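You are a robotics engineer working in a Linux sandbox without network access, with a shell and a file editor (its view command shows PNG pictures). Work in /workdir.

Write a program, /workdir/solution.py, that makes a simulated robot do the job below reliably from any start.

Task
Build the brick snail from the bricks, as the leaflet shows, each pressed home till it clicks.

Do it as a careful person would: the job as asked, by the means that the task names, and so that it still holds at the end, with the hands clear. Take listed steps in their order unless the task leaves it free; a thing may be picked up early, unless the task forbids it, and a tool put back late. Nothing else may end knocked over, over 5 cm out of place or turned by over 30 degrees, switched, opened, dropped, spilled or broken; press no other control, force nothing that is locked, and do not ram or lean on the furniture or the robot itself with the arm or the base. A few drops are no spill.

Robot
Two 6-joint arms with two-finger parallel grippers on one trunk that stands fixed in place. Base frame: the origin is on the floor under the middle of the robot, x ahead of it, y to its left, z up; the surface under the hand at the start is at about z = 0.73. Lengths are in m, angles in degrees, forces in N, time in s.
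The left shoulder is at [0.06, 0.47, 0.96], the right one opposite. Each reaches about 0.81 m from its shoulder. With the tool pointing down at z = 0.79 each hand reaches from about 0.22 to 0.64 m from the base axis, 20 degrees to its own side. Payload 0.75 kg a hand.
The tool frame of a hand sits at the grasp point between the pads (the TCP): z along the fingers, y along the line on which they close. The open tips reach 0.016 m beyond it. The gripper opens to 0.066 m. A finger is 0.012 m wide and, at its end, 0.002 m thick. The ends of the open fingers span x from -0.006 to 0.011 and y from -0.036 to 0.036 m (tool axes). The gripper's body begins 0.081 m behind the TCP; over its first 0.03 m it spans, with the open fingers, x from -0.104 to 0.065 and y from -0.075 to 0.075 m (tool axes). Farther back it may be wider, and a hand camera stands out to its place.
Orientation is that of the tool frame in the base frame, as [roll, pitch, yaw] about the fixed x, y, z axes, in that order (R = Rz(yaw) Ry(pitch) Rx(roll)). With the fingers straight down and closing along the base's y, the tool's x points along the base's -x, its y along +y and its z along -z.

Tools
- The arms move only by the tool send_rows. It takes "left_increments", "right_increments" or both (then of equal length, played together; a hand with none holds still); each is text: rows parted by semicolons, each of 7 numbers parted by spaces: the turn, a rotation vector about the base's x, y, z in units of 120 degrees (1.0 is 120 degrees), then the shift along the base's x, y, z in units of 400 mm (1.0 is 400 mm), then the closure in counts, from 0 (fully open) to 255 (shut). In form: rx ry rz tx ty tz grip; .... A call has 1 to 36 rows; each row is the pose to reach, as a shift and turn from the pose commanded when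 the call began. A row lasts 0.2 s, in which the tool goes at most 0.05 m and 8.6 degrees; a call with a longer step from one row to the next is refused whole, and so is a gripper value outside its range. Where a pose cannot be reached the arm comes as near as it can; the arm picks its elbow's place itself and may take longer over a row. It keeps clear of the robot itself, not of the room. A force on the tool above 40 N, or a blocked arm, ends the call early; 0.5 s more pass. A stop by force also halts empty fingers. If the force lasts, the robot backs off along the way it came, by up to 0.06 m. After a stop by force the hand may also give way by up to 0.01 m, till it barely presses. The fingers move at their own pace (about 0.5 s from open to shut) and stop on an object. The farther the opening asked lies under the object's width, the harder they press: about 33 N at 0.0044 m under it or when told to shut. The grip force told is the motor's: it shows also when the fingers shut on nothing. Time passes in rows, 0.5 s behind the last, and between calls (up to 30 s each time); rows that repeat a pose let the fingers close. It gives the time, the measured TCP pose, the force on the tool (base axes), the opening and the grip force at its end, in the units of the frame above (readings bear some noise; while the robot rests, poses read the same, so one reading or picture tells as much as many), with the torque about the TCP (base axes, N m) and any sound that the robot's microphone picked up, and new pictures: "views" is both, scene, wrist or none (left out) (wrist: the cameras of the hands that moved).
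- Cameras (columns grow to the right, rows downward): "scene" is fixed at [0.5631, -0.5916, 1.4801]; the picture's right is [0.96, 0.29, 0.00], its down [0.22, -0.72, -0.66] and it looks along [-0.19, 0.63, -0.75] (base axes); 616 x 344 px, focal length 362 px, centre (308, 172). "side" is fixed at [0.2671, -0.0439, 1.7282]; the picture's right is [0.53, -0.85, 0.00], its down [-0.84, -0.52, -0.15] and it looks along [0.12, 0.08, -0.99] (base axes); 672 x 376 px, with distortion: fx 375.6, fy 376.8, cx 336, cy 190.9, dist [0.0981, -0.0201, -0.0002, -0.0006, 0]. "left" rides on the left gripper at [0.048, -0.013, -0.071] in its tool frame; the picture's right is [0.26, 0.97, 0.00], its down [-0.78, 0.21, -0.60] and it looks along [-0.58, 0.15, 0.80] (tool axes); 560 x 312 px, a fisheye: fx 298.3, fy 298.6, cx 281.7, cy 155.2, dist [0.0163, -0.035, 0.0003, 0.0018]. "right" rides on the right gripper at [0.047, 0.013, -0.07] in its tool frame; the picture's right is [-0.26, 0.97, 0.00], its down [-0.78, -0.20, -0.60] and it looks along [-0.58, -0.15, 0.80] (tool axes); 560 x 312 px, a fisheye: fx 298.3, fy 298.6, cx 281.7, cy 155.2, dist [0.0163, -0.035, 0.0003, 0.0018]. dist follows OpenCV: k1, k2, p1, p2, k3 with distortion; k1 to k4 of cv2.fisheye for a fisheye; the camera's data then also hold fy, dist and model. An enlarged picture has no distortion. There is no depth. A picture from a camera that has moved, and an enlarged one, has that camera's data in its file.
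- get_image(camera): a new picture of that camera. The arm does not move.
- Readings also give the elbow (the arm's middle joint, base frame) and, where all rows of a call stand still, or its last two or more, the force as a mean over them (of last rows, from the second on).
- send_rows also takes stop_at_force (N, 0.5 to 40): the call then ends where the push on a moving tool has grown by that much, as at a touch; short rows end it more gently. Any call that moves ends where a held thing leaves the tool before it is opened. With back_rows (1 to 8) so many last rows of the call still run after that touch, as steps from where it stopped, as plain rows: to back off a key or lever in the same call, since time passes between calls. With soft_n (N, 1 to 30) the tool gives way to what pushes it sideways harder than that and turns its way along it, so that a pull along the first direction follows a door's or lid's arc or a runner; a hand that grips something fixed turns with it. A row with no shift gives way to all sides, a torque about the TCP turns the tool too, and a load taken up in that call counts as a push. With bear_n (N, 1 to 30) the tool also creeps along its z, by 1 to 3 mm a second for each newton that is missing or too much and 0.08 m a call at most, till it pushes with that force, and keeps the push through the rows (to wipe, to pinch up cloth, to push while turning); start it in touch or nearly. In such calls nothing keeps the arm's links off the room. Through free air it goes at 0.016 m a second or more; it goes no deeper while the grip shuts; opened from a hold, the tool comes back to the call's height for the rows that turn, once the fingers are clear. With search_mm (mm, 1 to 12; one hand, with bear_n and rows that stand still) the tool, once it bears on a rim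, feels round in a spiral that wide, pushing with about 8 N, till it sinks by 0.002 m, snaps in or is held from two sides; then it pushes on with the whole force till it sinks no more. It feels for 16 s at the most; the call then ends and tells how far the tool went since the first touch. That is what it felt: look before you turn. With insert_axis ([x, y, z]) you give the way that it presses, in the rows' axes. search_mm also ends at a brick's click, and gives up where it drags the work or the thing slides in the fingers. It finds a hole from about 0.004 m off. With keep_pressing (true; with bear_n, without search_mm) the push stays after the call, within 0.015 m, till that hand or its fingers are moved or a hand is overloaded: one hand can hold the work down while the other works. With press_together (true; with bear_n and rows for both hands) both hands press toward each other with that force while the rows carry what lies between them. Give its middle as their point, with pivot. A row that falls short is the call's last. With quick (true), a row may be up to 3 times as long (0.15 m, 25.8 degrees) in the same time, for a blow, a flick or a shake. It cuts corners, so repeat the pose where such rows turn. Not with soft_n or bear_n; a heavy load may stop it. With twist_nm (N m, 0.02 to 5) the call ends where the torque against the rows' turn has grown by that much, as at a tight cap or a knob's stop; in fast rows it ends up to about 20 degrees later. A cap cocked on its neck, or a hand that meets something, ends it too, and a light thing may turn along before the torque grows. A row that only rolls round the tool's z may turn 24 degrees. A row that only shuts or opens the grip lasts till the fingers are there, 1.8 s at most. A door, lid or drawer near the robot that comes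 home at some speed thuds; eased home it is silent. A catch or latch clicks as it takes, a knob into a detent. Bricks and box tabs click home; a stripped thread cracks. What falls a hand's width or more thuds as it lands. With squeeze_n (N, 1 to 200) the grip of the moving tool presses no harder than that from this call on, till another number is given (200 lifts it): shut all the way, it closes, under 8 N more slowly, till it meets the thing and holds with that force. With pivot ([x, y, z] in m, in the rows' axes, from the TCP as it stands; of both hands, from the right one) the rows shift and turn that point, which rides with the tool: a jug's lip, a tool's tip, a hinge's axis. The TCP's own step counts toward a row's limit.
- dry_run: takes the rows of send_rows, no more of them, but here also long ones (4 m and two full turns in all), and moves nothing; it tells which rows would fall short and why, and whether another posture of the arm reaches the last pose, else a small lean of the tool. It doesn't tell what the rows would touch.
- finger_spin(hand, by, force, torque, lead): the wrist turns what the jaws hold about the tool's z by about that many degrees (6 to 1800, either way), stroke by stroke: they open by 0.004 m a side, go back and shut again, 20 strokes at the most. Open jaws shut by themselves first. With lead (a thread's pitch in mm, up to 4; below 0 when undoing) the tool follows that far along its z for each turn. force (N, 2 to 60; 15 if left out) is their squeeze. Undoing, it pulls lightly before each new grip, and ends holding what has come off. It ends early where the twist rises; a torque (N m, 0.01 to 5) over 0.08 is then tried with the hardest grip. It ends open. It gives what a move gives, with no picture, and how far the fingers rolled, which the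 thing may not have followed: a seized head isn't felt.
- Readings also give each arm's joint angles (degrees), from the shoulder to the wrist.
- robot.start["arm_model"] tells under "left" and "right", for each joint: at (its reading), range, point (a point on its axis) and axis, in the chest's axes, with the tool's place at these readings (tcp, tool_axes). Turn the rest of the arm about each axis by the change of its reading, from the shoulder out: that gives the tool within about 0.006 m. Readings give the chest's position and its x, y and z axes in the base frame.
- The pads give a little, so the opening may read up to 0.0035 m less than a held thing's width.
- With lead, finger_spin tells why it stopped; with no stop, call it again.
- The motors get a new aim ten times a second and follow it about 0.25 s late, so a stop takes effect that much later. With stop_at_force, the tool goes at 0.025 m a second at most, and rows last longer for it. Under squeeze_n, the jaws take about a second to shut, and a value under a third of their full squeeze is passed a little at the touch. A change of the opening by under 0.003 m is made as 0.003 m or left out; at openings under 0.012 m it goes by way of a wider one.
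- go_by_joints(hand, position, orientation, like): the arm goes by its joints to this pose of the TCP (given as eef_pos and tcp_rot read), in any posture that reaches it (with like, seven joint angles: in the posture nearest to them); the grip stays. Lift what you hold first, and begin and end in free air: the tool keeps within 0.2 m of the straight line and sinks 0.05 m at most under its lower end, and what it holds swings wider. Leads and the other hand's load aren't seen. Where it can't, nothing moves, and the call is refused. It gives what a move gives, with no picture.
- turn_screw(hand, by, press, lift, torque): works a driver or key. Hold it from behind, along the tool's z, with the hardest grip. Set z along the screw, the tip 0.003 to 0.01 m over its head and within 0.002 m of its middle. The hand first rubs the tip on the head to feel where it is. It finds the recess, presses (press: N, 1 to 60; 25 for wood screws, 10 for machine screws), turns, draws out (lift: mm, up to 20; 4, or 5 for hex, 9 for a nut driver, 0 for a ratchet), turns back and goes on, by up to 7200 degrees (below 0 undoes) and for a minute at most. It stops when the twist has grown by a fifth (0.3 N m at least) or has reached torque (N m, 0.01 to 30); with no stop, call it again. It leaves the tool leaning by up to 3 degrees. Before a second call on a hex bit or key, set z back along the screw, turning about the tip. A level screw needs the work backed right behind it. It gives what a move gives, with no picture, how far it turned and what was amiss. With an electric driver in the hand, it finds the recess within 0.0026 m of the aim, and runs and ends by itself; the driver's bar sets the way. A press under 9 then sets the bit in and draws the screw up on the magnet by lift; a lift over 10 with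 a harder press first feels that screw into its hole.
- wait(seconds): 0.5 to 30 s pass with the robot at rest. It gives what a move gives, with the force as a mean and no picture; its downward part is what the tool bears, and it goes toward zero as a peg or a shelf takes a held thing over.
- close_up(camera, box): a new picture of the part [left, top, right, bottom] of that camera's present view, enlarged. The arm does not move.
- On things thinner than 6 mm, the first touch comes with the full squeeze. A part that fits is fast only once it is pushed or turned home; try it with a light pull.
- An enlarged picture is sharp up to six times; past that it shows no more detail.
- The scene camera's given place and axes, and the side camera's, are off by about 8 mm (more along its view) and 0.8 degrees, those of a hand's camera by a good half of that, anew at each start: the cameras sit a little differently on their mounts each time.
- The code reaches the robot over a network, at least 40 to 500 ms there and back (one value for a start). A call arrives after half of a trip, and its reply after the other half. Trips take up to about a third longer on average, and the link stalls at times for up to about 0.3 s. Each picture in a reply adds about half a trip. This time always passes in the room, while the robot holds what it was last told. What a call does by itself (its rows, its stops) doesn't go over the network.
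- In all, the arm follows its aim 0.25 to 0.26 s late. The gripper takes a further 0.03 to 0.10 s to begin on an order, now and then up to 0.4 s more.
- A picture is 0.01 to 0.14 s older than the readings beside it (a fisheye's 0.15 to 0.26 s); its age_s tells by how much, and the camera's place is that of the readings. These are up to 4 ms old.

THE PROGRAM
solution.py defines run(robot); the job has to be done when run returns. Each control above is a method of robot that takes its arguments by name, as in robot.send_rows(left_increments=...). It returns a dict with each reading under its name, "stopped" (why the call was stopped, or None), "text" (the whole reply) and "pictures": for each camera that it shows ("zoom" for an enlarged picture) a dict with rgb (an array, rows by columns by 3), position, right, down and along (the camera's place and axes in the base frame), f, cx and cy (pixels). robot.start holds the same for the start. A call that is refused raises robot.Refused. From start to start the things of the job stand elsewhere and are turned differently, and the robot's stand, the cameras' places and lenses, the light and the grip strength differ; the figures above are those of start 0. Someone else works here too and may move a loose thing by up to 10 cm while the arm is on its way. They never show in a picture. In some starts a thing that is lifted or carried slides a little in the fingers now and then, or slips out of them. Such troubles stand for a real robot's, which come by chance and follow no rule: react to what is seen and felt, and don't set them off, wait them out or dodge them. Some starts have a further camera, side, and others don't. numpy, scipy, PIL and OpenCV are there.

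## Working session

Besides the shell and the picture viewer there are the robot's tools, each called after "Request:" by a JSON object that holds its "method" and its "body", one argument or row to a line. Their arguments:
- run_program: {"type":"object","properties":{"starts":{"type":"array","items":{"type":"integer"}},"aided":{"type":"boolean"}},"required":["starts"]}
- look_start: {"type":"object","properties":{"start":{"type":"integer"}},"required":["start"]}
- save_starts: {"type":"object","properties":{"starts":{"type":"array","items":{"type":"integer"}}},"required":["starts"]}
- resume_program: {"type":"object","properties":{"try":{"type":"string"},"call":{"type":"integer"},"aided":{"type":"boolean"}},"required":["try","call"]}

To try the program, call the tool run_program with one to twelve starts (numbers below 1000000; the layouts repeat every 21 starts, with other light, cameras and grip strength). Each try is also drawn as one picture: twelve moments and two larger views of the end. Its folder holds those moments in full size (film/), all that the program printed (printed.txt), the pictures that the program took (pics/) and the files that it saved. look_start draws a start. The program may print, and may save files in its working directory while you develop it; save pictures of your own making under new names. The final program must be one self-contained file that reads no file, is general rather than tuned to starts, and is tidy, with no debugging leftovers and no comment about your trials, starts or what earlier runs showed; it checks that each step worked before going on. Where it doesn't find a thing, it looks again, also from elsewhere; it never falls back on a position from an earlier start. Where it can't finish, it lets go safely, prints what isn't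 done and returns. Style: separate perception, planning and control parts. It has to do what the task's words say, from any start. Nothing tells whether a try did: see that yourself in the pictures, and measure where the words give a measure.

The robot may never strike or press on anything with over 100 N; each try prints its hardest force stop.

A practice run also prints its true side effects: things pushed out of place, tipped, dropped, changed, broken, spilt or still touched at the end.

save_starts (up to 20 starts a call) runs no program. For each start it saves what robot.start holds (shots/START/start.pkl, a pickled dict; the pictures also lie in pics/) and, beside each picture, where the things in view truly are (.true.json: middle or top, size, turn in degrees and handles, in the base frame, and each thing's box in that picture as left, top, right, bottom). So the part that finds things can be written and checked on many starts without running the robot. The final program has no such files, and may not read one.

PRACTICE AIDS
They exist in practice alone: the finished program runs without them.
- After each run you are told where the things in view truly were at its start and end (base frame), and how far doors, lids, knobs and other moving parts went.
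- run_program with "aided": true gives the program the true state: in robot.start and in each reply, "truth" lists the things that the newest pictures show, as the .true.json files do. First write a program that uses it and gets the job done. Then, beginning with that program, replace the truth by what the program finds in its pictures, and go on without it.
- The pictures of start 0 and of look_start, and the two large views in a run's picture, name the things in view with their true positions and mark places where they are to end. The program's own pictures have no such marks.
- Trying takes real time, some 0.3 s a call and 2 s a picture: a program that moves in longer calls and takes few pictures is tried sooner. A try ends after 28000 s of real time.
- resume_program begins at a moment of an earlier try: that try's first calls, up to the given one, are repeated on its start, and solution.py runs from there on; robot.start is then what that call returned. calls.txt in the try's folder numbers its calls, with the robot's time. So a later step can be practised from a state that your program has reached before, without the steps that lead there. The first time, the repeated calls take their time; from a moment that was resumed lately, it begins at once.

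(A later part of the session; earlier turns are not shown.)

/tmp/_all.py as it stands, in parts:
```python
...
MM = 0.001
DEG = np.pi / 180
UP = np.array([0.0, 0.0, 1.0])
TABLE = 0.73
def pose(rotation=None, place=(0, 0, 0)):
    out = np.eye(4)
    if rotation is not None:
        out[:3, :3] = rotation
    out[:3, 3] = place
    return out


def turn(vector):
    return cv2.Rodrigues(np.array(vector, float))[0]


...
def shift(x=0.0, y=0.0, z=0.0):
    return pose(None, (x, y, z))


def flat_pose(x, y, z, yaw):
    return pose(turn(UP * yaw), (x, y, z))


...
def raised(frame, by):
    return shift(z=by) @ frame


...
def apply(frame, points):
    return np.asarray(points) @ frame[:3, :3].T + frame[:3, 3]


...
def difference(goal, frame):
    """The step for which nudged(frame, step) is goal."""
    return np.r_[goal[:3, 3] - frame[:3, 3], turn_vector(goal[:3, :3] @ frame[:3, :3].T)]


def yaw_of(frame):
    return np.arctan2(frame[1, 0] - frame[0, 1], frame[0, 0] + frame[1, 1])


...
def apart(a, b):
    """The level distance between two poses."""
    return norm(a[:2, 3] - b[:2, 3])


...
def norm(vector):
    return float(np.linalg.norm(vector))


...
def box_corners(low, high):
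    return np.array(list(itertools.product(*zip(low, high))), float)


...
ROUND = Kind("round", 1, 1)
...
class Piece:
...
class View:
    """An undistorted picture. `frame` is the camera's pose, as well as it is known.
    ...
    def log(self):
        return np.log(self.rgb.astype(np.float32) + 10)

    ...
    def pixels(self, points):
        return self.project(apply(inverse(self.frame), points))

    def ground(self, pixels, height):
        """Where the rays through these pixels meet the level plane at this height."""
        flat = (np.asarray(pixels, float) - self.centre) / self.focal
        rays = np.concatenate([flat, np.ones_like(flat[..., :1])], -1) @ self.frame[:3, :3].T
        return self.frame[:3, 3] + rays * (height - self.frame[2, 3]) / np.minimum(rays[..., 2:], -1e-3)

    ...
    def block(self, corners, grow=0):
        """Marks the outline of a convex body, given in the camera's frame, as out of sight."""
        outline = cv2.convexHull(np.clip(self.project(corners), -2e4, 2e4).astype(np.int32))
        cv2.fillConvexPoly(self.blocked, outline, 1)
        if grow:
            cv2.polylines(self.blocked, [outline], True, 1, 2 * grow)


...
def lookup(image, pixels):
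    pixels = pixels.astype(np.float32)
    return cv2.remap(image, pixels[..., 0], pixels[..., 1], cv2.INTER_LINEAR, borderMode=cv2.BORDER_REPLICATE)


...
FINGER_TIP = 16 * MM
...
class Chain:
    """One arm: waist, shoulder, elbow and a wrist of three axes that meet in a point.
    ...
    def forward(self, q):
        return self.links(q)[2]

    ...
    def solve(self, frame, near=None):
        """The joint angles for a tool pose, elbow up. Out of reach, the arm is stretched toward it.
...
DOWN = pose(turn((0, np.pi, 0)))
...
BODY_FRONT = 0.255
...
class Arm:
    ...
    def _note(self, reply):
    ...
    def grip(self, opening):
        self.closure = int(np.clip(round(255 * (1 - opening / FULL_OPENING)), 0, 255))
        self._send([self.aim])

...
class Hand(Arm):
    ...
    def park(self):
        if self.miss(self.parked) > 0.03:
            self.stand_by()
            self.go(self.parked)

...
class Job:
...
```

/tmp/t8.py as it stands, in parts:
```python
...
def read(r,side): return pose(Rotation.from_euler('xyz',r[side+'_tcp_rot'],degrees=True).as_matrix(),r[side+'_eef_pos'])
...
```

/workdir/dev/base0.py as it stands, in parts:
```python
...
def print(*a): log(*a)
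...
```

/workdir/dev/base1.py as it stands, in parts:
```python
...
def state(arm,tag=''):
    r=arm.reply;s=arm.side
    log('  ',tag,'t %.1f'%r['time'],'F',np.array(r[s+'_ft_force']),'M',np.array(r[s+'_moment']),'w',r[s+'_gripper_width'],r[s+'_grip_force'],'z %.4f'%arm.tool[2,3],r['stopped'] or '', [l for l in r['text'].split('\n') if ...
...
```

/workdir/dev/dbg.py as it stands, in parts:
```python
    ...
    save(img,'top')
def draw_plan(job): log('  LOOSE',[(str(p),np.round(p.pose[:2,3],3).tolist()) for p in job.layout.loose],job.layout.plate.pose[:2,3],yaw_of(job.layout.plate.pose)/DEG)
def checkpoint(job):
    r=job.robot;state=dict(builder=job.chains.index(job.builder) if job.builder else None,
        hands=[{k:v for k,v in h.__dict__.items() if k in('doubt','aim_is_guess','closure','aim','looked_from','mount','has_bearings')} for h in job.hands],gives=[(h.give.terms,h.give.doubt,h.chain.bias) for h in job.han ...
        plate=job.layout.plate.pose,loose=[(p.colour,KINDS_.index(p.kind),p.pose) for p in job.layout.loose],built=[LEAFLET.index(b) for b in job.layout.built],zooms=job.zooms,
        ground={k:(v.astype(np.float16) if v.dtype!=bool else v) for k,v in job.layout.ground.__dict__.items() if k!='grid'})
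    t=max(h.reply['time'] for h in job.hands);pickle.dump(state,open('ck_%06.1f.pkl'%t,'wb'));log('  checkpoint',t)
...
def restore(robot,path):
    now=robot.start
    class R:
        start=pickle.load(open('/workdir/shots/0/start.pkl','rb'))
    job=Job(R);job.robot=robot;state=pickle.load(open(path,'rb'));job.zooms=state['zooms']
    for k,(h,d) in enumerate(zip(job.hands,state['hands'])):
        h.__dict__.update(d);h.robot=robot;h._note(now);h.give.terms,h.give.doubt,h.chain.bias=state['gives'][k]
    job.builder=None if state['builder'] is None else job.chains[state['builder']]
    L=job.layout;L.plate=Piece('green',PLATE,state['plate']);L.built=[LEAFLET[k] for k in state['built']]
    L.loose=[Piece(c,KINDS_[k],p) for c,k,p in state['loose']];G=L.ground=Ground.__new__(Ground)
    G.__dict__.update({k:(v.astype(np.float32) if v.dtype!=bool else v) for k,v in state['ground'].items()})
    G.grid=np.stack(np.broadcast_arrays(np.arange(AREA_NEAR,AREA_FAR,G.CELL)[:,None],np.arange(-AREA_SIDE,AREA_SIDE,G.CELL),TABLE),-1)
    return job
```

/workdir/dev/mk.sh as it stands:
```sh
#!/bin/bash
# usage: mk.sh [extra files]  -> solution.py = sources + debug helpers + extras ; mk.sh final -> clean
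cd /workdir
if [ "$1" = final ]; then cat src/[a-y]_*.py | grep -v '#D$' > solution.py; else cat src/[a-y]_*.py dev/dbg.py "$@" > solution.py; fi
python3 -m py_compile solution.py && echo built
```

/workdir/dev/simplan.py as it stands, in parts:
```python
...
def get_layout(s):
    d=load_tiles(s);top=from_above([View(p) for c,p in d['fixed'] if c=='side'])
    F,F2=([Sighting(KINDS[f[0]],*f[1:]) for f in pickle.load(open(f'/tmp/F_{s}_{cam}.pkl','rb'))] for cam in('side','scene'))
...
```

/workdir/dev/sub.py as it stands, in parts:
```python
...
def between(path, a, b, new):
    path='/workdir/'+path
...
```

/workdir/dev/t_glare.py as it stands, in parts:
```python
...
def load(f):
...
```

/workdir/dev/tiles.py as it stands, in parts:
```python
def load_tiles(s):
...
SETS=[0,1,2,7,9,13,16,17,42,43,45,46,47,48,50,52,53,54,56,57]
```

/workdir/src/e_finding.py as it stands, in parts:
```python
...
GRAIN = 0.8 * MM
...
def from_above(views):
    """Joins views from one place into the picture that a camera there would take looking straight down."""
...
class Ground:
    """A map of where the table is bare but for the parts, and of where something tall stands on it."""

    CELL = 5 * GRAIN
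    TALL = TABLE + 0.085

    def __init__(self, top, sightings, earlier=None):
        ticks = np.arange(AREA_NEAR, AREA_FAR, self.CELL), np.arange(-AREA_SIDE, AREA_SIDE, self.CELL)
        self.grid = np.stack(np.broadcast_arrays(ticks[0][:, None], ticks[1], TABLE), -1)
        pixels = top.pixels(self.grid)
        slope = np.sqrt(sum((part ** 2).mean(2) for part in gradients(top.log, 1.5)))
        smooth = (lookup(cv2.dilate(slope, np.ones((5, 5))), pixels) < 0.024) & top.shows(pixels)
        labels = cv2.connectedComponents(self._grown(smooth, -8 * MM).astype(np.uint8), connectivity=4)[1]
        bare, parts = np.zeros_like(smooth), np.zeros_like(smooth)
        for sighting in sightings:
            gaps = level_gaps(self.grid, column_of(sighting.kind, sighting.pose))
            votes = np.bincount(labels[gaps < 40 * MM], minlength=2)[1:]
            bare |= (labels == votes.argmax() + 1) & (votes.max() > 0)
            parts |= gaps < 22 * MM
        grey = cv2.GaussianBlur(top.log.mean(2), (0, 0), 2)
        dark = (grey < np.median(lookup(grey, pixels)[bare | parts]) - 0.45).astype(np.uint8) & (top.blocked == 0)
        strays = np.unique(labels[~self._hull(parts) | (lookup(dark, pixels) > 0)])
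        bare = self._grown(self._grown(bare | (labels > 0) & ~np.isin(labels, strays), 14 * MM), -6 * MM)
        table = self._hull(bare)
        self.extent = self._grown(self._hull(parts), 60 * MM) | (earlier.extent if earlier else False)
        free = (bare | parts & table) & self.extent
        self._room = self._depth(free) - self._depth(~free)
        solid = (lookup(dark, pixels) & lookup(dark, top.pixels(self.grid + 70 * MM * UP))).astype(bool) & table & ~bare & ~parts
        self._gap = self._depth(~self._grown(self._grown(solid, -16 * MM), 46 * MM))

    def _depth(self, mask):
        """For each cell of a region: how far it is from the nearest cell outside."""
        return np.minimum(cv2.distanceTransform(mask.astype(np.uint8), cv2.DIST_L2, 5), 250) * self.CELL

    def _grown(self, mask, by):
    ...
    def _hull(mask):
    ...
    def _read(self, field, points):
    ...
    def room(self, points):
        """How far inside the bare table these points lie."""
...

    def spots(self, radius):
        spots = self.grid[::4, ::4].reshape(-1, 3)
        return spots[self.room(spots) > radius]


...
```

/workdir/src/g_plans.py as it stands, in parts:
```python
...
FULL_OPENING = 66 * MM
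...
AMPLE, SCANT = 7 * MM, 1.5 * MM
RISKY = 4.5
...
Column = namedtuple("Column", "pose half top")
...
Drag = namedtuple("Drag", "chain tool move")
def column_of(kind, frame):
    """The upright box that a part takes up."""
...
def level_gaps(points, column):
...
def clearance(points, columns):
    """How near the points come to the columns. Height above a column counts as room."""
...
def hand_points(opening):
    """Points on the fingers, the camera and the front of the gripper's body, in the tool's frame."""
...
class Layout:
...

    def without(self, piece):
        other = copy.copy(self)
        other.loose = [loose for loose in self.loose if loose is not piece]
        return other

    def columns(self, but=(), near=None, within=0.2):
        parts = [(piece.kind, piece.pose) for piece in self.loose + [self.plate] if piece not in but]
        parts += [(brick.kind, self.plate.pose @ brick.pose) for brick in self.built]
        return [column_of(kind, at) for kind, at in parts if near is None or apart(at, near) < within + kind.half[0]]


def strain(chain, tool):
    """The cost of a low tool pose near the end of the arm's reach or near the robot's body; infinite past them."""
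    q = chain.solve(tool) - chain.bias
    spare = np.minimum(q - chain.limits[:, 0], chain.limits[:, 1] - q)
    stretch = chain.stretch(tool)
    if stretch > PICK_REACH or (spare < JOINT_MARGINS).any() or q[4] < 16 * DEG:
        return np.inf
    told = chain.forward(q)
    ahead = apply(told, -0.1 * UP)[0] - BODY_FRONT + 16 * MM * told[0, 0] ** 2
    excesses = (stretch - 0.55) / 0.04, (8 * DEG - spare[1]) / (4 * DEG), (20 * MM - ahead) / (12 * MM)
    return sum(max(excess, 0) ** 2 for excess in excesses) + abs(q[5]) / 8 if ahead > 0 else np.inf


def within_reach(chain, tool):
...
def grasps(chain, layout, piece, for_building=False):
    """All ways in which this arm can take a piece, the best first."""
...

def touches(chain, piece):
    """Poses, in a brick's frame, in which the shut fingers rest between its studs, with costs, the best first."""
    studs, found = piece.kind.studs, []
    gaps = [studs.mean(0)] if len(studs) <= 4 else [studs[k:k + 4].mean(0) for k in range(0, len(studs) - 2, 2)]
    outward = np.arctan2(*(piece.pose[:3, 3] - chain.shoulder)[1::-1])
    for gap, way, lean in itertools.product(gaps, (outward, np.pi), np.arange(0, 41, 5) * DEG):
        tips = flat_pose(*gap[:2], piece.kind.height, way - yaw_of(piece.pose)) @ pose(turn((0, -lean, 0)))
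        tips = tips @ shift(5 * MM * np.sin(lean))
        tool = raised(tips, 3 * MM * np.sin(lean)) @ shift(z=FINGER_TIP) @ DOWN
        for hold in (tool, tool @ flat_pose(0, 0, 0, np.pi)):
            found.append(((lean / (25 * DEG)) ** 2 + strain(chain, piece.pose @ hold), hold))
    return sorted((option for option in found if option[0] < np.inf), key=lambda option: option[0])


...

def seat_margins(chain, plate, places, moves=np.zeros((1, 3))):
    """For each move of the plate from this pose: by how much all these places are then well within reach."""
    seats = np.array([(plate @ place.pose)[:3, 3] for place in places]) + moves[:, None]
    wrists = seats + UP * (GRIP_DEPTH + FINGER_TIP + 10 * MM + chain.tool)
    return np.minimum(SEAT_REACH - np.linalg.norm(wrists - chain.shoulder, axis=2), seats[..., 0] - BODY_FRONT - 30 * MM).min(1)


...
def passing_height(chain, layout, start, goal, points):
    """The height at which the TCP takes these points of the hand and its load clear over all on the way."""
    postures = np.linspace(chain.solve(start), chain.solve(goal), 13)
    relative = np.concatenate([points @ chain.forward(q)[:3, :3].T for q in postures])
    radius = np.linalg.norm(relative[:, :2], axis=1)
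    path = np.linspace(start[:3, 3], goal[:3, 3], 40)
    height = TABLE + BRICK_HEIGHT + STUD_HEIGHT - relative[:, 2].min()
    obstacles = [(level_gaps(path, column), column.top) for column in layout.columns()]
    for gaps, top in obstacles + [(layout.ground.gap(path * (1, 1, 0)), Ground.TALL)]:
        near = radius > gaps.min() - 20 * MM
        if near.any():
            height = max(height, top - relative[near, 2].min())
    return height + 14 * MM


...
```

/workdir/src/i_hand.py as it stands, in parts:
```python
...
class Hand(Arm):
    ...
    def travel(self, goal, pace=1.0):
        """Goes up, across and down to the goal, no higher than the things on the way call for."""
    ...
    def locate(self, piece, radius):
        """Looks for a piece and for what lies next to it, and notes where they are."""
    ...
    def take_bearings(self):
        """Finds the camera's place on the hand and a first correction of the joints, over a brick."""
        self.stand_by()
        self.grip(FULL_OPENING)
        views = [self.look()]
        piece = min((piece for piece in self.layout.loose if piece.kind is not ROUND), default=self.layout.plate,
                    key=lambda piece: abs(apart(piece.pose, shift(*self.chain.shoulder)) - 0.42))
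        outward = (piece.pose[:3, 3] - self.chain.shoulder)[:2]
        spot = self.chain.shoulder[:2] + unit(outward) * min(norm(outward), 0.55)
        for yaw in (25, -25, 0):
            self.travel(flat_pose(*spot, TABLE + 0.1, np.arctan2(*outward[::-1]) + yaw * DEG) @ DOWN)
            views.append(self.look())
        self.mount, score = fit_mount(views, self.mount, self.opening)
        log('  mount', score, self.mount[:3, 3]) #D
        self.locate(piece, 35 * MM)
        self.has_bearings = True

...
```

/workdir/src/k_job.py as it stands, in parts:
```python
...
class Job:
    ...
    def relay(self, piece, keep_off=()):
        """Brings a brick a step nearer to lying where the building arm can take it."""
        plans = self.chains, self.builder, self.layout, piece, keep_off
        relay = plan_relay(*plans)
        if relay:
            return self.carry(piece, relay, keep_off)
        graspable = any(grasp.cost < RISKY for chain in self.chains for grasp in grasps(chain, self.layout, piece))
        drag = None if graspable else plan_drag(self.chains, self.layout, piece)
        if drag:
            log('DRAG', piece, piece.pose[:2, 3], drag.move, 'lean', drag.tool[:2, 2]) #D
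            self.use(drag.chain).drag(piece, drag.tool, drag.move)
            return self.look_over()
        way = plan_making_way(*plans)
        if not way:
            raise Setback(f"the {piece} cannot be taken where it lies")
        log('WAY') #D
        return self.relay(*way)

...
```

View /tmp/m.png

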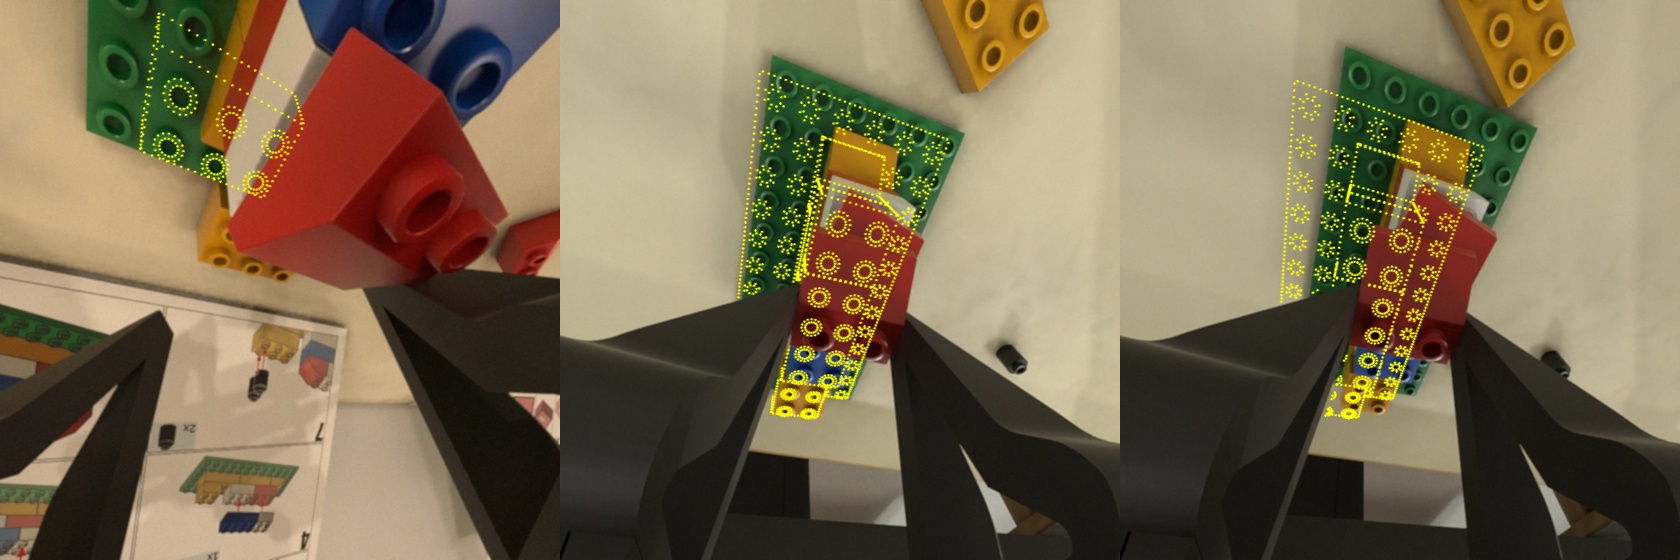

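```bash
cd /workdir && cat > /tmp/t.py <<'E'
exec(open('/workdir/dev/lib.py').read())
import re
D=pickle.load(open('runs/029_start4/body.pkl','rb'))
print(len(D));print(D[5][5][:700])
rows={}
for y,z,lean,yaw,frames,text in D:
    m=[int(a) for a in re.findall(r"row (\d+): the arm would meet",text)]
    if not m: rows.setdefault((y,z,lean),[]).append('   -');continue
    told=frames[min(m)-1]
    ahead=apply(told,-0.1*UP)[0]-BODY_FRONT+16*MM*told[0,0]**2
    rows.setdefault((y,z,lean),[]).append('%4.0f'%(ahead/MM))
for k,v in rows.items(): print(k,' '.join(v))
E
python3 /tmp/t.py; grep -n "send_rows" runs/030_start10/calls.txt | sed -n '1,2p' | cut -c1-300
```

```text
126
right hand would fall short: row 19, 20, 21, 22, 23, 24, 25, 26, 27, 28, 29, 30, 31, 32, 33 (row 19: the arm would meet the robot's body; short by 0.006 m and 1.0 degrees; no clear posture reaches the last pose from here)
(-0.3, 0.757, 0)  -13   -9   -4  -30    -   -6   -8  -16   -5
(-0.3, 0.81, 0)  -25  -27  -22  -41    -  -24  -26  -28  -42
(-0.3, 0.86, 0)    -    -    -    -    -    -    -    -    -
(-0.3, 0.86, 25)    -  -78  -77  -89    -  -71  -76  -77  -96
(-0.1, 0.757, 0)   -6   -8  -16    -    -   -9   -4  -12   -8
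(-0.1, 0.81, 0)  -24  -26  -28    -    -  -27  -27  -42  -33
(-0.1, 0.86, 0)    -    -    -    -    -    -    -    -    -
(-0.1, 0.86, 25)    -  -64  -65    -    -    -  -60  -67  -94
(0.05, 0.757, 0)   -7   -7  -20    -    -   -9   -8  -11  -16
(0.05, 0.757, 25)  -10   -5  -16    -    -   -6  -11   -8  -12
(0.05, 0.81, 0)  -25  -25  -32    -    -  -33  -26  -47  -28
(0.05, 0.81, 25)  -33  -27  -27    -    -  -34  -22  -41  -41
(0.05, 0.86, 0)    -    -    -    -    -    -    -    -    -
(0.05, 0.86, 25)    -  -59  -65    -    -    -  -54  -69    -
1:1 4.0 s send_rows
3:3 8.9 s send_rows
```

```bash
cd /workdir && cat > dev/e_body.py <<'E'


def run(robot):
    job=Job(robot);hand=job.hands[1];chain=hand.chain
    job.hands[0].park()
    frame=shift(0.12,0.15,-0.08)@hand.ready
    r=robot.go_by_joints(hand='right',position=frame[:3,3].tolist(),orientation=Rotation.from_matrix(frame[:3,:3]).as_euler('xyz',degrees=True).tolist())
    hand._note(r);hand.aim=chain.solve(frame)
    out=[];here=chain.forward(hand.aim)
    for y,z,lean,yaw in itertools.product((-0.42,-0.3,-0.2,-0.1),(0.752,0.78),(0,15,25,35),range(0,360,45)):
        def at(x):
            b=np.arctan2(y+0.47,x-0.06)
            return flat_pose(x,y,z,b)@pose(turn((0,-lean*DEG,0)))@flat_pose(0,0,0,yaw*DEG)@DOWN
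        xs=np.arange(0.42,0.22,-0.007)
        if abs(chain.solve(at(0.35))[5])>170*DEG: continue
        qs=np.linspace(hand.aim,chain.solve(raised(at(xs[0]),0.05)),5)[1:]
        frames=[chain.forward(q) for q in qs]+[at(x) for x in xs]
        rows=';'.join(' '.join('%.6f'%v for v in np.r_[s[3:]/(120*DEG),s[:3]/0.4])+' 0' for s in (difference(f,here) for f in frames))
        try: r=robot.dry_run(right_increments=rows)
        except robot.Refused as e: log('refused',e);continue
        out.append((y,z,lean,yaw,frames,r['text']))
    pickle.dump(out,open('body.pkl','wb'))
E
dev/mk.sh dev/e_body.py
```

```text
built
```

Request:
{"method": "run_program", "body": {
  "starts": [4],
  "aided": true
}}

```text
start 4: the program ran to its end; ended at 77 s after 228 calls; force stops 0; side effects: none; picture: runs/031_start4/film.png
truly, at the start (base frame, m): green base plate middle [0.376, 0.054, 0.735], turned -174.0 degrees; yellow two-by-two sloped brick middle [0.56, -0.191, 0.742], turned 169.0 degrees; yellow two-by-four brick middle [0.285, 0.218, 0.742], turned -114.0 degrees; yellow two-by-four brick middle [0.467, -0.167, 0.742], turned -63.0 degrees; red two-by-three brick middle [0.436, 0.179, 0.742], turned 162.0 degrees; white two-by-three brick middle [0.469, -0.379, 0.742], turned -157.0 degrees; yellow two-by-two brick middle [0.401, 0.256, 0.742], turned -135.0 degrees; white two-by-two brick middle [0.475, -0.057, 0.742], turned 38.0 degrees; blue two-by-four brick middle [0.528, -0.289, 0.742], turned 101.0 degrees; red two-by-two sloped brick middle [0.299, -0.051, 0.742], turned 9.0 degrees; white two-by-two brick middle [0.429, -0.317, 0.742], turned -57.0 degrees; red two-by-two sloped brick middle [0.59, 0.178, 0.742], turned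 -174.0 degrees; yellow two-by-three brick middle [0.537, 0.017, 0.742], turned 61.0 degrees; black round brick middle [0.357, -0.068, 0.742], turned -45.0 degrees; black round brick middle [0.389, -0.128, 0.742], turned 82.0 degrees; sticker middle [0.431, 0.375, 0.805], turned -90.0 degrees
truly, at the end (base frame, m): green base plate middle [0.376, 0.054, 0.735], turned -174.0 degrees; yellow two-by-two sloped brick middle [0.56, -0.191, 0.742], turned 169.0 degrees; yellow two-by-four brick middle [0.285, 0.218, 0.742], turned -114.0 degrees; yellow two-by-four brick middle [0.467, -0.167, 0.742], turned -63.0 degrees; red two-by-three brick middle [0.436, 0.179, 0.742], turned 162.0 degrees; white two-by-three brick middle [0.469, -0.379, 0.742], turned -157.0 degrees; yellow two-by-two brick middle [0.401, 0.256, 0.742], turned -135.0 degrees; white two-by-two brick middle [0.475, -0.057, 0.742], turned 38.0 degrees; blue two-by-four brick middle [0.528, -0.289, 0.742], turned 101.0 degrees; red two-by-two sloped brick middle [0.299, -0.051, 0.742], turned 9.0 degrees; white two-by-two brick middle [0.429, -0.317, 0.742], turned -57.0 degrees; red two-by-two sloped brick middle [0.59, 0.178, 0.742], turned -174.0 degrees; yellow two-by-three brick middle [0.537, 0.017, 0.742], turned 61.0 degrees; black round brick middle [0.357, -0.068, 0.742], turned -45.0 degrees; black round brick middle [0.389, -0.128, 0.742], turned 82.0 degrees; gift box front wall middle [0.276, 0.68, 0.731], turned to 0.0 degrees (shut 90.0, open 0.0)
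truly, parts that move: gift box front wall turns from 90 (shut) to 0 (open) degrees: 0 at the start, 0 to 0 on the way, 0 at the end
```

```bash
cd /workdir && cat > /tmp/t.py <<'E'
exec(open('/workdir/dev/lib.py').read())
import re
d=pickle.load(open('/workdir/shots/4/start.pkl','rb'));C=Chain(d['arm_model']['right'],shift(0,0,.96));print(C.tool)
D=pickle.load(open('runs/031_start4/body.pkl','rb'))
rows={}
for y,z,lean,yaw,frames,text in D:
    m=[int(a) for a in re.findall(r"row (\d+): the arm would meet",text)]
    if not m: rows.setdefault((y,z,lean),[]).append('    -    ' if 'fall short' not in text else '    j    ');continue
    told=frames[min(m)-1]
    ahead=apply(told,-0.1*UP)[0]-BODY_FRONT+16*MM*told[0,0]**2
    rows.setdefault((y,z,lean),[]).append('%4.0f/%4.0f'%(ahead/MM,apply(told,-C.tool*UP)[0]/MM))
for k,v in rows.items(): print(k,' '.join(v))
E
python3 /tmp/t.py
```

```text
0.19972728907187418
(-0.42, 0.752, 0)   -2/ 238   -6/ 245   -9/ 245   -5/ 238   -6/ 245   -9/ 245  -19/ 224
(-0.42, 0.752, 15)   -7/ 209  -10/ 216   -6/ 223   24/ 243   -3/ 223  -13/ 216  -24/ 195
(-0.42, 0.752, 25)  -13/ 198  -15/ 198   28/ 232   45/ 246    1/ 211  -15/ 198  -27/ 177
(-0.42, 0.752, 35)     j         j         j         j         j         j         j    
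(-0.42, 0.78, 0)  -16/ 224  -13/ 238  -16/ 238  -12/ 231  -13/ 238  -16/ 238  -19/ 224
(-0.42, 0.78, 15)  -21/ 195  -17/ 209  -13/ 216   -3/ 216  -10/ 216  -13/ 216  -30/ 188
(-0.42, 0.78, 25)  -20/ 191  -15/ 198   14/ 218   38/ 239  -13/ 198  -15/ 198  -34/ 170
(-0.42, 0.78, 35)     j         j         j         j         j         j         j    
(-0.3, 0.752, 0)  -16/ 231  -10/ 245   -9/ 238  -15/ 224  -10/ 245   -9/ 238   -1/ 238
(-0.3, 0.752, 15)  -14/ 213   -9/ 226   -9/ 220   40/ 259   -9/ 226   -9/ 220   -7/ 213
(-0.3, 0.752, 25)  -15/ 207   -2/ 213   45/ 251   34/ 245  -15/ 207  -15/ 201  -14/ 195
(-0.3, 0.752, 35)     j         j         j         j         j         j         j    
(-0.3, 0.78, 0)  -16/ 231  -24/ 231  -16/ 231  -15/ 224  -24/ 231  -16/ 231     -    
(-0.3, 0.78, 15)  -28/ 201  -16/ 220  -15/ 213  -34/ 188  -16/ 220  -15/ 213     -    
(-0.3, 0.78, 25)  -15/ 207  -15/ 201   32/ 238   20/ 232  -15/ 207  -15/ 201  -20/ 189
(-0.3, 0.78, 35)     j         j         j       20/ 220     j         j         j    
(-0.2, 0.752, 0)   -5/ 245   -9/ 245  -19/ 224     j       -9/ 245  -19/ 224   -2/ 238
(-0.2, 0.752, 15)  -13/ 222   -4/ 235  -14/ 216     j      -11/ 228  -20/ 210   -3/ 222
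(-0.2, 0.752, 25)  -10/ 215   -8/ 221   14/ 233     j       -8/ 221  -23/ 197   -7/ 209
(-0.2, 0.752, 35)     j         j         j        6/ 219     j         j         j    
(-0.2, 0.78, 0)  -12/ 238  -16/ 238  -19/ 224     j      -16/ 238  -19/ 224     -    
(-0.2, 0.78, 15)  -20/ 216  -17/ 222  -20/ 210     j      -17/ 222  -20/ 210     -    
(-0.2, 0.78, 25)  -30/ 197  -14/ 215  -17/ 203     j      -14/ 215  -23/ 197  -13/ 203
(-0.2, 0.78, 35)  -11/ 208  -20/ 191     j       13/ 225  -17/ 202  -26/ 186  -17/ 191
(-0.1, 0.752, 0)   -7/ 245   -8/ 245     -         j       -8/ 245  -18/ 224   -3/ 238
(-0.1, 0.752, 15)   -5/ 235   -7/ 235  -22/ 209     j       -7/ 235  -22/ 209   -7/ 222
(-0.1, 0.752, 25)   -6/ 225   -8/ 225   28/ 249     j       -8/ 225  -22/ 201   -9/ 213
(-0.1, 0.752, 35)   -9/ 216   32/ 244     j       -2/ 221   -9/ 216  -23/ 194  -10/ 205
(-0.1, 0.78, 0)  -14/ 238  -15/ 238     -         j      -15/ 238  -18/ 224     -    
(-0.1, 0.78, 15)  -19/ 222  -20/ 222  -28/ 203     j      -20/ 222  -28/ 203  -28/ 203
(-0.1, 0.78, 25)  -26/ 207   -8/ 225  -22/ 201     j      -14/ 219  -29/ 196  -15/ 207
(-0.1, 0.78, 35)   -9/ 216  -23/ 194     j       -8/ 216   -9/ 216  -29/ 188  -10/ 205
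```

```bash
cd /workdir && cat > /tmp/t.py <<'E'
exec(open('/workdir/dev/lib.py').read())
import re
D=pickle.load(open('runs/031_start4/body.pkl','rb'))+pickle.load(open('runs/029_start4/body.pkl','rb'))
bad=[];ok=[]
for y,z,lean,yaw,frames,text in D:
    m=[int(a) for a in re.findall(r"row (\d+): the arm would meet",text)]
    if m and z<.8: bad.append(frames[min(m)-1]);ok.append(frames[min(m)-2])
bad=np.array(bad);ok=np.array(ok)
old=lambda F:(F[:,0,3]-0.1*F[:,0,2])-BODY_FRONT+16*MM*F[:,0,0]**2
for f,a in zip(bad,old(bad)):
    if a>0: print('%4.0f'%(a/MM),f[:3,3],'x',f[:3,0],'z',f[:3,2])
res=[]
for a,b in itertools.product(np.arange(-.12,.121,.01),np.arange(0.0,.3,.02)):
  for c in (0,.5,1,-.5,-1):
    val=lambda F:F[:,0,3]+a*F[:,0,0]-b*F[:,0,2]+c*(F[:,2,3]+a*F[:,2,0]-b*F[:,2,2]-.9)
    lim=val(bad[old(bad)>-0.003]).max()
    loss=np.maximum(-np.minimum(old(ok),val(ok)-lim),0)
    res.append((loss.mean(),loss.max(),a,b,c,lim))
for r in sorted(res)[:5]: print(np.array(r))
print([np.array(r) for r in sorted(res) if r[4]==0][:3]);print(np.maximum(-old(ok),0).mean())
E
python3 /tmp/t.py
```

```text
  24 [ 0.294 -0.42   0.752] x [ 0.816 -0.549  0.183] z [ 0.253  0.054 -0.966]
  28 [ 0.315 -0.42   0.752] x [ 0.765 -0.571  0.299] z [ 0.415  0.081 -0.906]
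  45 [ 0.329 -0.42   0.752] x [0.891 0.166 0.423] z [ 0.416  0.077 -0.906]
   1 [ 0.294 -0.42   0.752] x [0.479 0.825 0.299] z [ 0.413  0.088 -0.906]
  14 [ 0.301 -0.42   0.78 ] x [ 0.771 -0.562  0.299] z [ 0.414  0.086 -0.906]
  38 [ 0.322 -0.42   0.78 ] x [0.89  0.17  0.423] z [ 0.415  0.079 -0.906]
  40 [ 0.301 -0.3    0.752] x [ 0.966 -0.184  0.183] z [ 0.211  0.149 -0.966]
  45 [ 0.322 -0.3    0.752] x [ 0.922 -0.244  0.299] z [ 0.355  0.23  -0.906]
  34 [ 0.315 -0.3    0.752] x [0.754 0.503 0.423] z [ 0.352  0.234 -0.906]
  32 [ 0.308 -0.3    0.78 ] x [ 0.928 -0.221  0.299] z [ 0.349  0.239 -0.906]
  20 [ 0.301 -0.3    0.78 ] x [0.741 0.522 0.423] z [ 0.345  0.244 -0.906]
  20 [ 0.315 -0.3    0.78 ] x [0.682 0.454 0.574] z [ 0.477  0.318 -0.819]
  14 [ 0.287 -0.2    0.752] x [ 0.765 -0.644 -0.   ] z [ 0.272  0.323 -0.906]
   6 [ 0.294 -0.2    0.752] x [0.536 0.619 0.574] z [ 0.376  0.433 -0.819]
  13 [ 0.301 -0.2    0.78 ] x [0.545 0.611 0.574] z [ 0.382  0.428 -0.819]
  28 [ 0.294 -0.1    0.752] x [ 0.845 -0.535 -0.   ] z [ 0.226  0.357 -0.906]
  32 [ 0.308 -0.1    0.752] x [ 0.831 -0.557 -0.   ] z [ 0.319  0.476 -0.819]
[ 0.015  0.06  -0.02   0.12   0.5    0.245]
[ 0.018  0.061 -0.02   0.12   1.     0.235]
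[ 0.018  0.063 -0.02   0.14   0.5    0.254]
[ 0.018  0.058 -0.02   0.14   1.     0.25 ]
[ 0.018  0.053 -0.01   0.16   0.5    0.26 ]
[array([ 0.018,  0.072, -0.02 ,  0.12 ,  0.   ,  0.261]), array([ 0.018,  0.072, -0.02 ,  0.14 ,  0.   ,  0.258]), array([ 0.019,  0.082, -0.03 ,  0.08 ,  0.   ,  0.269])]
0.0069037060308863646
```

```bash
cd /workdir && cat dev/sub.py && grep -n "gap(\|TALL" src/*.py dev/lib.py dev/dbg.py | cut -c1-170
```

```text
def sub(path, a, b):
    path='/workdir/'+path
    s=open(path).read()
    assert s.count(a)==1, (path,a,s.count(a))
    open(path,'w').write(s.replace(a,b))
def between(path, a, b, new):
    path='/workdir/'+path
    s=open(path).read()
    assert s.count(a)==1, (path,a,s.count(a))
    i=s.index(a); j=s.index(b,i+1) if b else len(s)
    open(path,'w').write(s[:i]+new+s[j:])
src/e_finding.py:201:    TALL = TABLE + 0.085
src/e_finding.py:249:    def gap(self, points):
src/e_finding.py:251:        return np.maximum(self._read(self._gap, points), 2 * (points[..., 2] - self.TALL))
src/g_plans.py:142:    brush = max(AMPLE - layout.ground.gap(apply(tool, hand_points(opening))).min(), 0) / (6 * MM)
src/g_plans.py:194:    good = np.flatnonzero((room > 8 * MM) & (span < PICK_REACH - 0.02) & (span > 0.25) & (layout.ground.gap(spots) > 60 * MM))
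src/g_plans.py:319:            if layout.ground.gap(apply(goal, outline)).min() < 30 * MM:
src/g_plans.py:333:    for gaps, top in obstacles + [(layout.ground.gap(path * (1, 1, 0)), Ground.TALL)]:
dev/lib.py:33:    for p in P(g[L.ground.gap(g)<=0]): cv2.circle(im,tuple(p),2,(90,90,90),-1)
```

```bash
cd /workdir && cat > /tmp/ed.py <<'E'
from dev.sub import *
f='src/e_finding.py'
sub(f,'''    """A map of where the table is bare but for the parts, and of where something tall stands on it."""

    CELL = 5 * GRAIN
    TALL = TABLE + 0.085
''','''    """A map of where the table is bare but for the parts. `blocks` are the dark boxes that stand on it."""

    CELL = 5 * GRAIN
    TALL = 78 * MM
''')
between(f,'''        solid = (lookup(dark, pixels) & lookup''','''    def _depth(''','''        self.blocks = self._blocks(top, (lookup(dark, pixels) > 0) & table & ~bare & ~parts) or (earlier.blocks if earlier else [])

    def _blocks(self, top, dark):
        """A box stands where both its foot and its top fall within a dark outline."""
        count, labels = cv2.connectedComponents(self._grown(self._grown(dark, -20 * MM), 20 * MM).astype(np.uint8))
        tops = top.ground(top.pixels(self.grid + self.TALL * UP), TABLE)
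        blocks = []
        for outline in (self._hull(labels == label) for label in range(1, count)):
            foot = self.grid[outline & self._read(outline, tops)]
            if len(foot) > 40:
                middle, size, angle = cv2.minAreaRect(foot[:, :2].astype(np.float32))
                blocks.append(Column(flat_pose(*middle, 0, angle * DEG), np.array(size) / 2 + 14 * MM, TABLE + self.TALL + 4 * MM))
        return blocks

''')
between(f,'''    def gap(self, points):''','''    def spots(''','''    def gap(self, points):
        """How far these points are from the nearest block."""
        return np.min([np.ones(points.shape[:-1])] + [level_gaps(points, block) for block in self.blocks], axis=0)

''')
f='src/g_plans.py'
sub(f,'''        return [column_of(kind, at) for kind, at in parts if near is None or apart(at, near) < within + kind.half[0]]''',
'''        return self.ground.blocks + [column_of(kind, at) for kind, at in parts if near is None or apart(at, near) < within + kind.half[0]]''')
sub(f,'''    brush = max(AMPLE - layout.ground.gap(apply(tool, hand_points(opening))).min(), 0) / (6 * MM)
    repeats = sum(apart(tool, other) < 20 * MM and norm(difference(tool, other)[3:]) < 12 * DEG for other in layout.foiled)
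    return effort + squeeze ** 2 + brush ** 2 + 3 * repeats, opening''','''    return effort + squeeze ** 2 + 3 * layout.failures(tool), opening''')
sub(f,'''    def without(self, piece):''','''    def failures(self, tool):
        return sum(apart(tool, other) < 20 * MM and norm(difference(tool, other)[3:]) < 12 * DEG for other in self.foiled)

    def without(self, piece):''')
sub(f,'''(layout.ground.gap(spots) > 60 * MM)''','''(layout.ground.gap(spots) > 75 * MM)''')
sub(f,'''.min() < 30 * MM:
                continue''','''.min() < 45 * MM:
                continue''')
sub(f,'''    obstacles = [(level_gaps(path, column), column.top) for column in layout.columns()]
    for gaps, top in obstacles + [(layout.ground.gap(path * (1, 1, 0)), Ground.TALL)]:
        near = radius > gaps.min() - 20 * MM
        if near.any():
            height = max(height, top - relative[near, 2].min())''','''    for column in layout.columns():
        near = radius > level_gaps(path, column).min() - 20 * MM
        if near.any():
            height = max(height, column.top - relative[near, 2].min())''')
sub(f,'''    ahead = apply(told, -0.1 * UP)[0] - BODY_FRONT + 16 * MM * told[0, 0] ** 2
''','''    jutting = 60 * MM * max(told[0, 0], 0) ** 2 * np.clip(4 * told[0, 2], 0, 1)
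    ahead = apply(told, -0.1 * UP)[0] - BODY_FRONT + 16 * MM * told[0, 0] ** 2 - jutting
''')
between(f,'def touches(chain, piece):','def seat_margins(','''def touches(chain, layout, piece):
    """Poses, in a brick's frame, in which the shut fingers rest between its studs, with costs, the best first."""
    studs, found = piece.kind.studs, []
    columns = layout.columns([piece], piece.pose)
    gaps = [studs.mean(0)] if len(studs) <= 4 else [studs[k:k + 4].mean(0) for k in range(0, len(studs) - 2, 2)]
    outward = np.arctan2(*(piece.pose[:3, 3] - chain.shoulder)[1::-1])
    ways = [np.pi, *(outward + np.arange(-40, 41, 20) * DEG)]
    for gap, way, lean in itertools.product(gaps, ways, np.arange(0, 41, 5) * DEG):
        tips = flat_pose(*gap[:2], piece.kind.height, way - yaw_of(piece.pose)) @ pose(turn((0, -lean, 0)))
        tips = tips @ shift(5 * MM * np.sin(lean))
        tool = raised(tips, 3 * MM * np.sin(lean)) @ shift(z=FINGER_TIP) @ DOWN
        for hold in (tool @ flat_pose(0, 0, 0, roll) for roll in np.arange(4) * np.pi / 2):
            at = piece.pose @ hold
            cost = (lean / (25 * DEG)) ** 2 + abs(at[2, 1]) + strain(chain, at) + 3 * layout.failures(at)
            if cost < np.inf and clearance(apply(at, hand_points(0)), columns) > AMPLE:
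                found.append((cost, hold))
    return sorted(found, key=lambda option: option[0])


def plan_drag(chains, layout, piece):
    """How a brick that cannot be gripped where it lies is best drawn over the table by the finger ends, or None."""
    columns, others = layout.columns([piece], piece.pose), layout.without(piece)
    outline = apply(piece.pose, piece.kind.point[~piece.kind.on_stud][::4]) * (1, 1, 0)
    cramped = min(clearance(outline, columns), 12 * MM) - 0.1 * MM
    options = {chain: touches(chain, layout, piece)[:6] for chain in chains}
    best = np.inf, None
    for length, angle in itertools.product(np.arange(30, 120, 20) * MM, np.arange(0, 360, 20) * DEG):
        move = length * np.array([np.cos(angle), np.sin(angle), 0])
        steps = np.linspace(0, move, 8)[:, None]
        if min(clearance(outline + steps, columns), layout.ground.room(outline + move).min()) < cramped:
            continue
        moved = Piece(piece.colour, piece.kind, shift(*move) @ piece.pose)
        drags = [(cost + 10 * length, Drag(chain, tool, move)) for chain in chains for cost, tool in options[chain]
                 if within_reach(chain, moved.pose @ tool)
                 and clearance(apply(piece.pose @ tool, hand_points(0)) + steps, columns) > AMPLE]
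        cost, drag = min(drags, key=lambda option: option[0], default=(np.inf, None))
        if cost < best[0]:
            then = min((grasp.cost for chain in chains for grasp in grasps(chain, others, moved)[:1]), default=np.inf)
            best = min(best, (cost + then if then < RISKY else np.inf, drag), key=lambda option: option[0])
    return best[1]


''')
f='src/k_job.py'
sub(f,"drag = None if graspable else plan_drag","drag = None if graspable or piece.kind is ROUND else plan_drag")
f='src/i_hand.py'
sub(f,'''        self.grip(FULL_OPENING)
        self.travel(raised(piece.pose @ touch, 45 * MM))
        self.locate(piece, 28 * MM)
        self.grip(0)
''','''        self.grip(40 * MM)
        self.travel(raised(piece.pose @ touch, 45 * MM))
        self.layout.foiled.append(piece.pose @ touch)
        self.locate(piece, 28 * MM)
        self.grip(0)
''')
f='dev/dbg.py'
sub(f,"ground={k:(v.astype(np.float16) if v.dtype!=bool else v) for k,v in job.layout.ground.__dict__.items() if k!='grid'})","blocks=[tuple(b) for b in job.layout.ground.blocks],ground={k:(v.astype(np.float16) if v.dtype!=bool else v) for k,v in job.layout.ground.__dict__.items() if k not in('grid','blocks')})")
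sub(f,"    return job\n","    G.blocks=[Column(*b) for b in state.get('blocks',[])]\n    return job\n")
sub(f,"yaw_of(job.layout.plate.pose)/DEG)","yaw_of(job.layout.plate.pose)/DEG,[(b.pose[:2,3],b.half) for b in job.layout.ground.blocks])")
E
python3 -c "exec(open('/tmp/ed.py').read())" && cat > /tmp/t.py <<'E'
exec(open('/workdir/dev/simplan.py').read().split("if __name__")[0])
ims=[]
for s in SETS:
    d=load_tiles(s);top=from_above([View(p) for c,p in d['fixed'] if c=='side']);L=get_layout(s)
    print(s,[(np.round(b.pose[:2,3],3),np.round(b.half,3),round(yaw_of(b.pose)/DEG)) for b in L.ground.blocks])
    im=top.rgb[...,::-1].copy()
    for b in L.ground.blocks:
        for z in (TABLE,b.top):
            q=top.pixels(apply(b.pose,box_corners((*-b.half,z),(*b.half,z)))).astype(np.int32);cv2.drawContours(im,[cv2.convexHull(q)],-1,(0,255,0) if z==TABLE else (0,0,255),2)
    ims.append(cv2.resize(im[:650,:520],None,fx=.45,fy=.45,interpolation=cv2.INTER_AREA))
cv2.imwrite('/tmp/m.png',np.vstack([np.hstack(ims[k:k+7]+[ims[0]*0]*(7-len(ims[k:k+7]))) for k in range(0,20,7)]))
E
python3 /tmp/t.py
```

```text
0 [(array([0.542, 0.444]), array([0.068, 0.096]), 0), (array([ 0.704, -0.196]), array([0.036, 0.022]), 90), (array([ 0.704, -0.126]), array([0.03 , 0.022]), 90)]
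1 [(array([0.59 , 0.326]), array([0.074, 0.068]), 90), (array([ 0.768, -0.21 ]), array([0.07 , 0.042]), 90)]
2 [(array([0.542, 0.322]), array([0.074, 0.068]), 90), (array([ 0.676, -0.326]), array([0.034, 0.022]), 90)]
7 [(array([0.528, 0.498]), array([0.042, 0.07 ]), 90), (array([ 0.692, -0.088]), array([0.032, 0.022]), 90)]
9 [(array([0.538, 0.414]), array([0.074, 0.064]), 90)]
13 [(array([0.486, 0.32 ]), array([0.072, 0.068]), 90), (array([ 0.644, -0.266]), array([0.022, 0.038]), 0), (array([ 0.644, -0.196]), array([0.032, 0.022]), 90)]
16 [(array([0.53 , 0.306]), array([0.078, 0.072]), 90), (array([ 0.69, -0.27]), array([0.02 , 0.042]), 0)]
17 [(array([0.512, 0.432]), array([0.076, 0.05 ]), 90), (array([ 0.648, -0.218]), array([0.034, 0.022]), 90)]
42 [(array([0.548, 0.444]), array([0.096, 0.07 ]), 90), (array([ 0.71 , -0.198]), array([0.042, 0.028]), 90), (array([ 0.71 , -0.128]), array([0.028, 0.032]), 0)]
43 [(array([0.602, 0.318]), array([0.074, 0.056]), 90), (array([ 0.768, -0.216]), array([0.064, 0.042]), 90)]
45 [(array([0.488, 0.462]), array([0.066, 0.078]), 0), (array([ 0.648, -0.184]), array([0.04 , 0.022]), 90), (array([ 0.648, -0.112]), array([0.032, 0.022]), 90)]
46 [(array([0.488, 0.382]), array([0.074, 0.07 ]), 90), (array([ 0.638, -0.24 ]), array([0.04, 0.02]), 90)]
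47 [(array([0.494, 0.35 ]), array([0.05 , 0.068]), 90), (array([ 0.66, -0.24]), array([0.04 , 0.022]), 90)]
48 [(array([0.454, 0.418]), array([0.074, 0.068]), 90), (array([ 0.608, -0.198]), array([0.034, 0.026]), 90), (array([ 0.608, -0.13 ]), array([0.026, 0.026]), 90)]
50 [(array([0.44, 0.26]), array([0.072, 0.066]), 90), (array([ 0.61, -0.35]), array([0.038, 0.02 ]), 90)]
52 [(array([0.486, 0.414]), array([0.074, 0.068]), 90), (array([ 0.654, -0.202]), array([0.02 , 0.042]), 0), (array([ 0.652, -0.13 ]), array([0.03 , 0.022]), 90)]
53 [(array([0.452, 0.444]), array([0.044, 0.066]), 90), (array([ 0.612, -0.142]), array([0.026, 0.034]), 0), (array([ 0.612, -0.072]), array([0.026, 0.028]), 0)]
54 [(array([0.49 , 0.468]), array([0.072, 0.068]), 90), (array([ 0.64 , -0.122]), array([0.038, 0.022]), 90)]
56 [(array([0.5 , 0.38]), array([0.072, 0.07 ]), 90)]
57 [(array([0.502, 0.472]), array([0.068, 0.068]), 90), (array([ 0.618, -0.16 ]), array([0.04, 0.02]), 90)]
```

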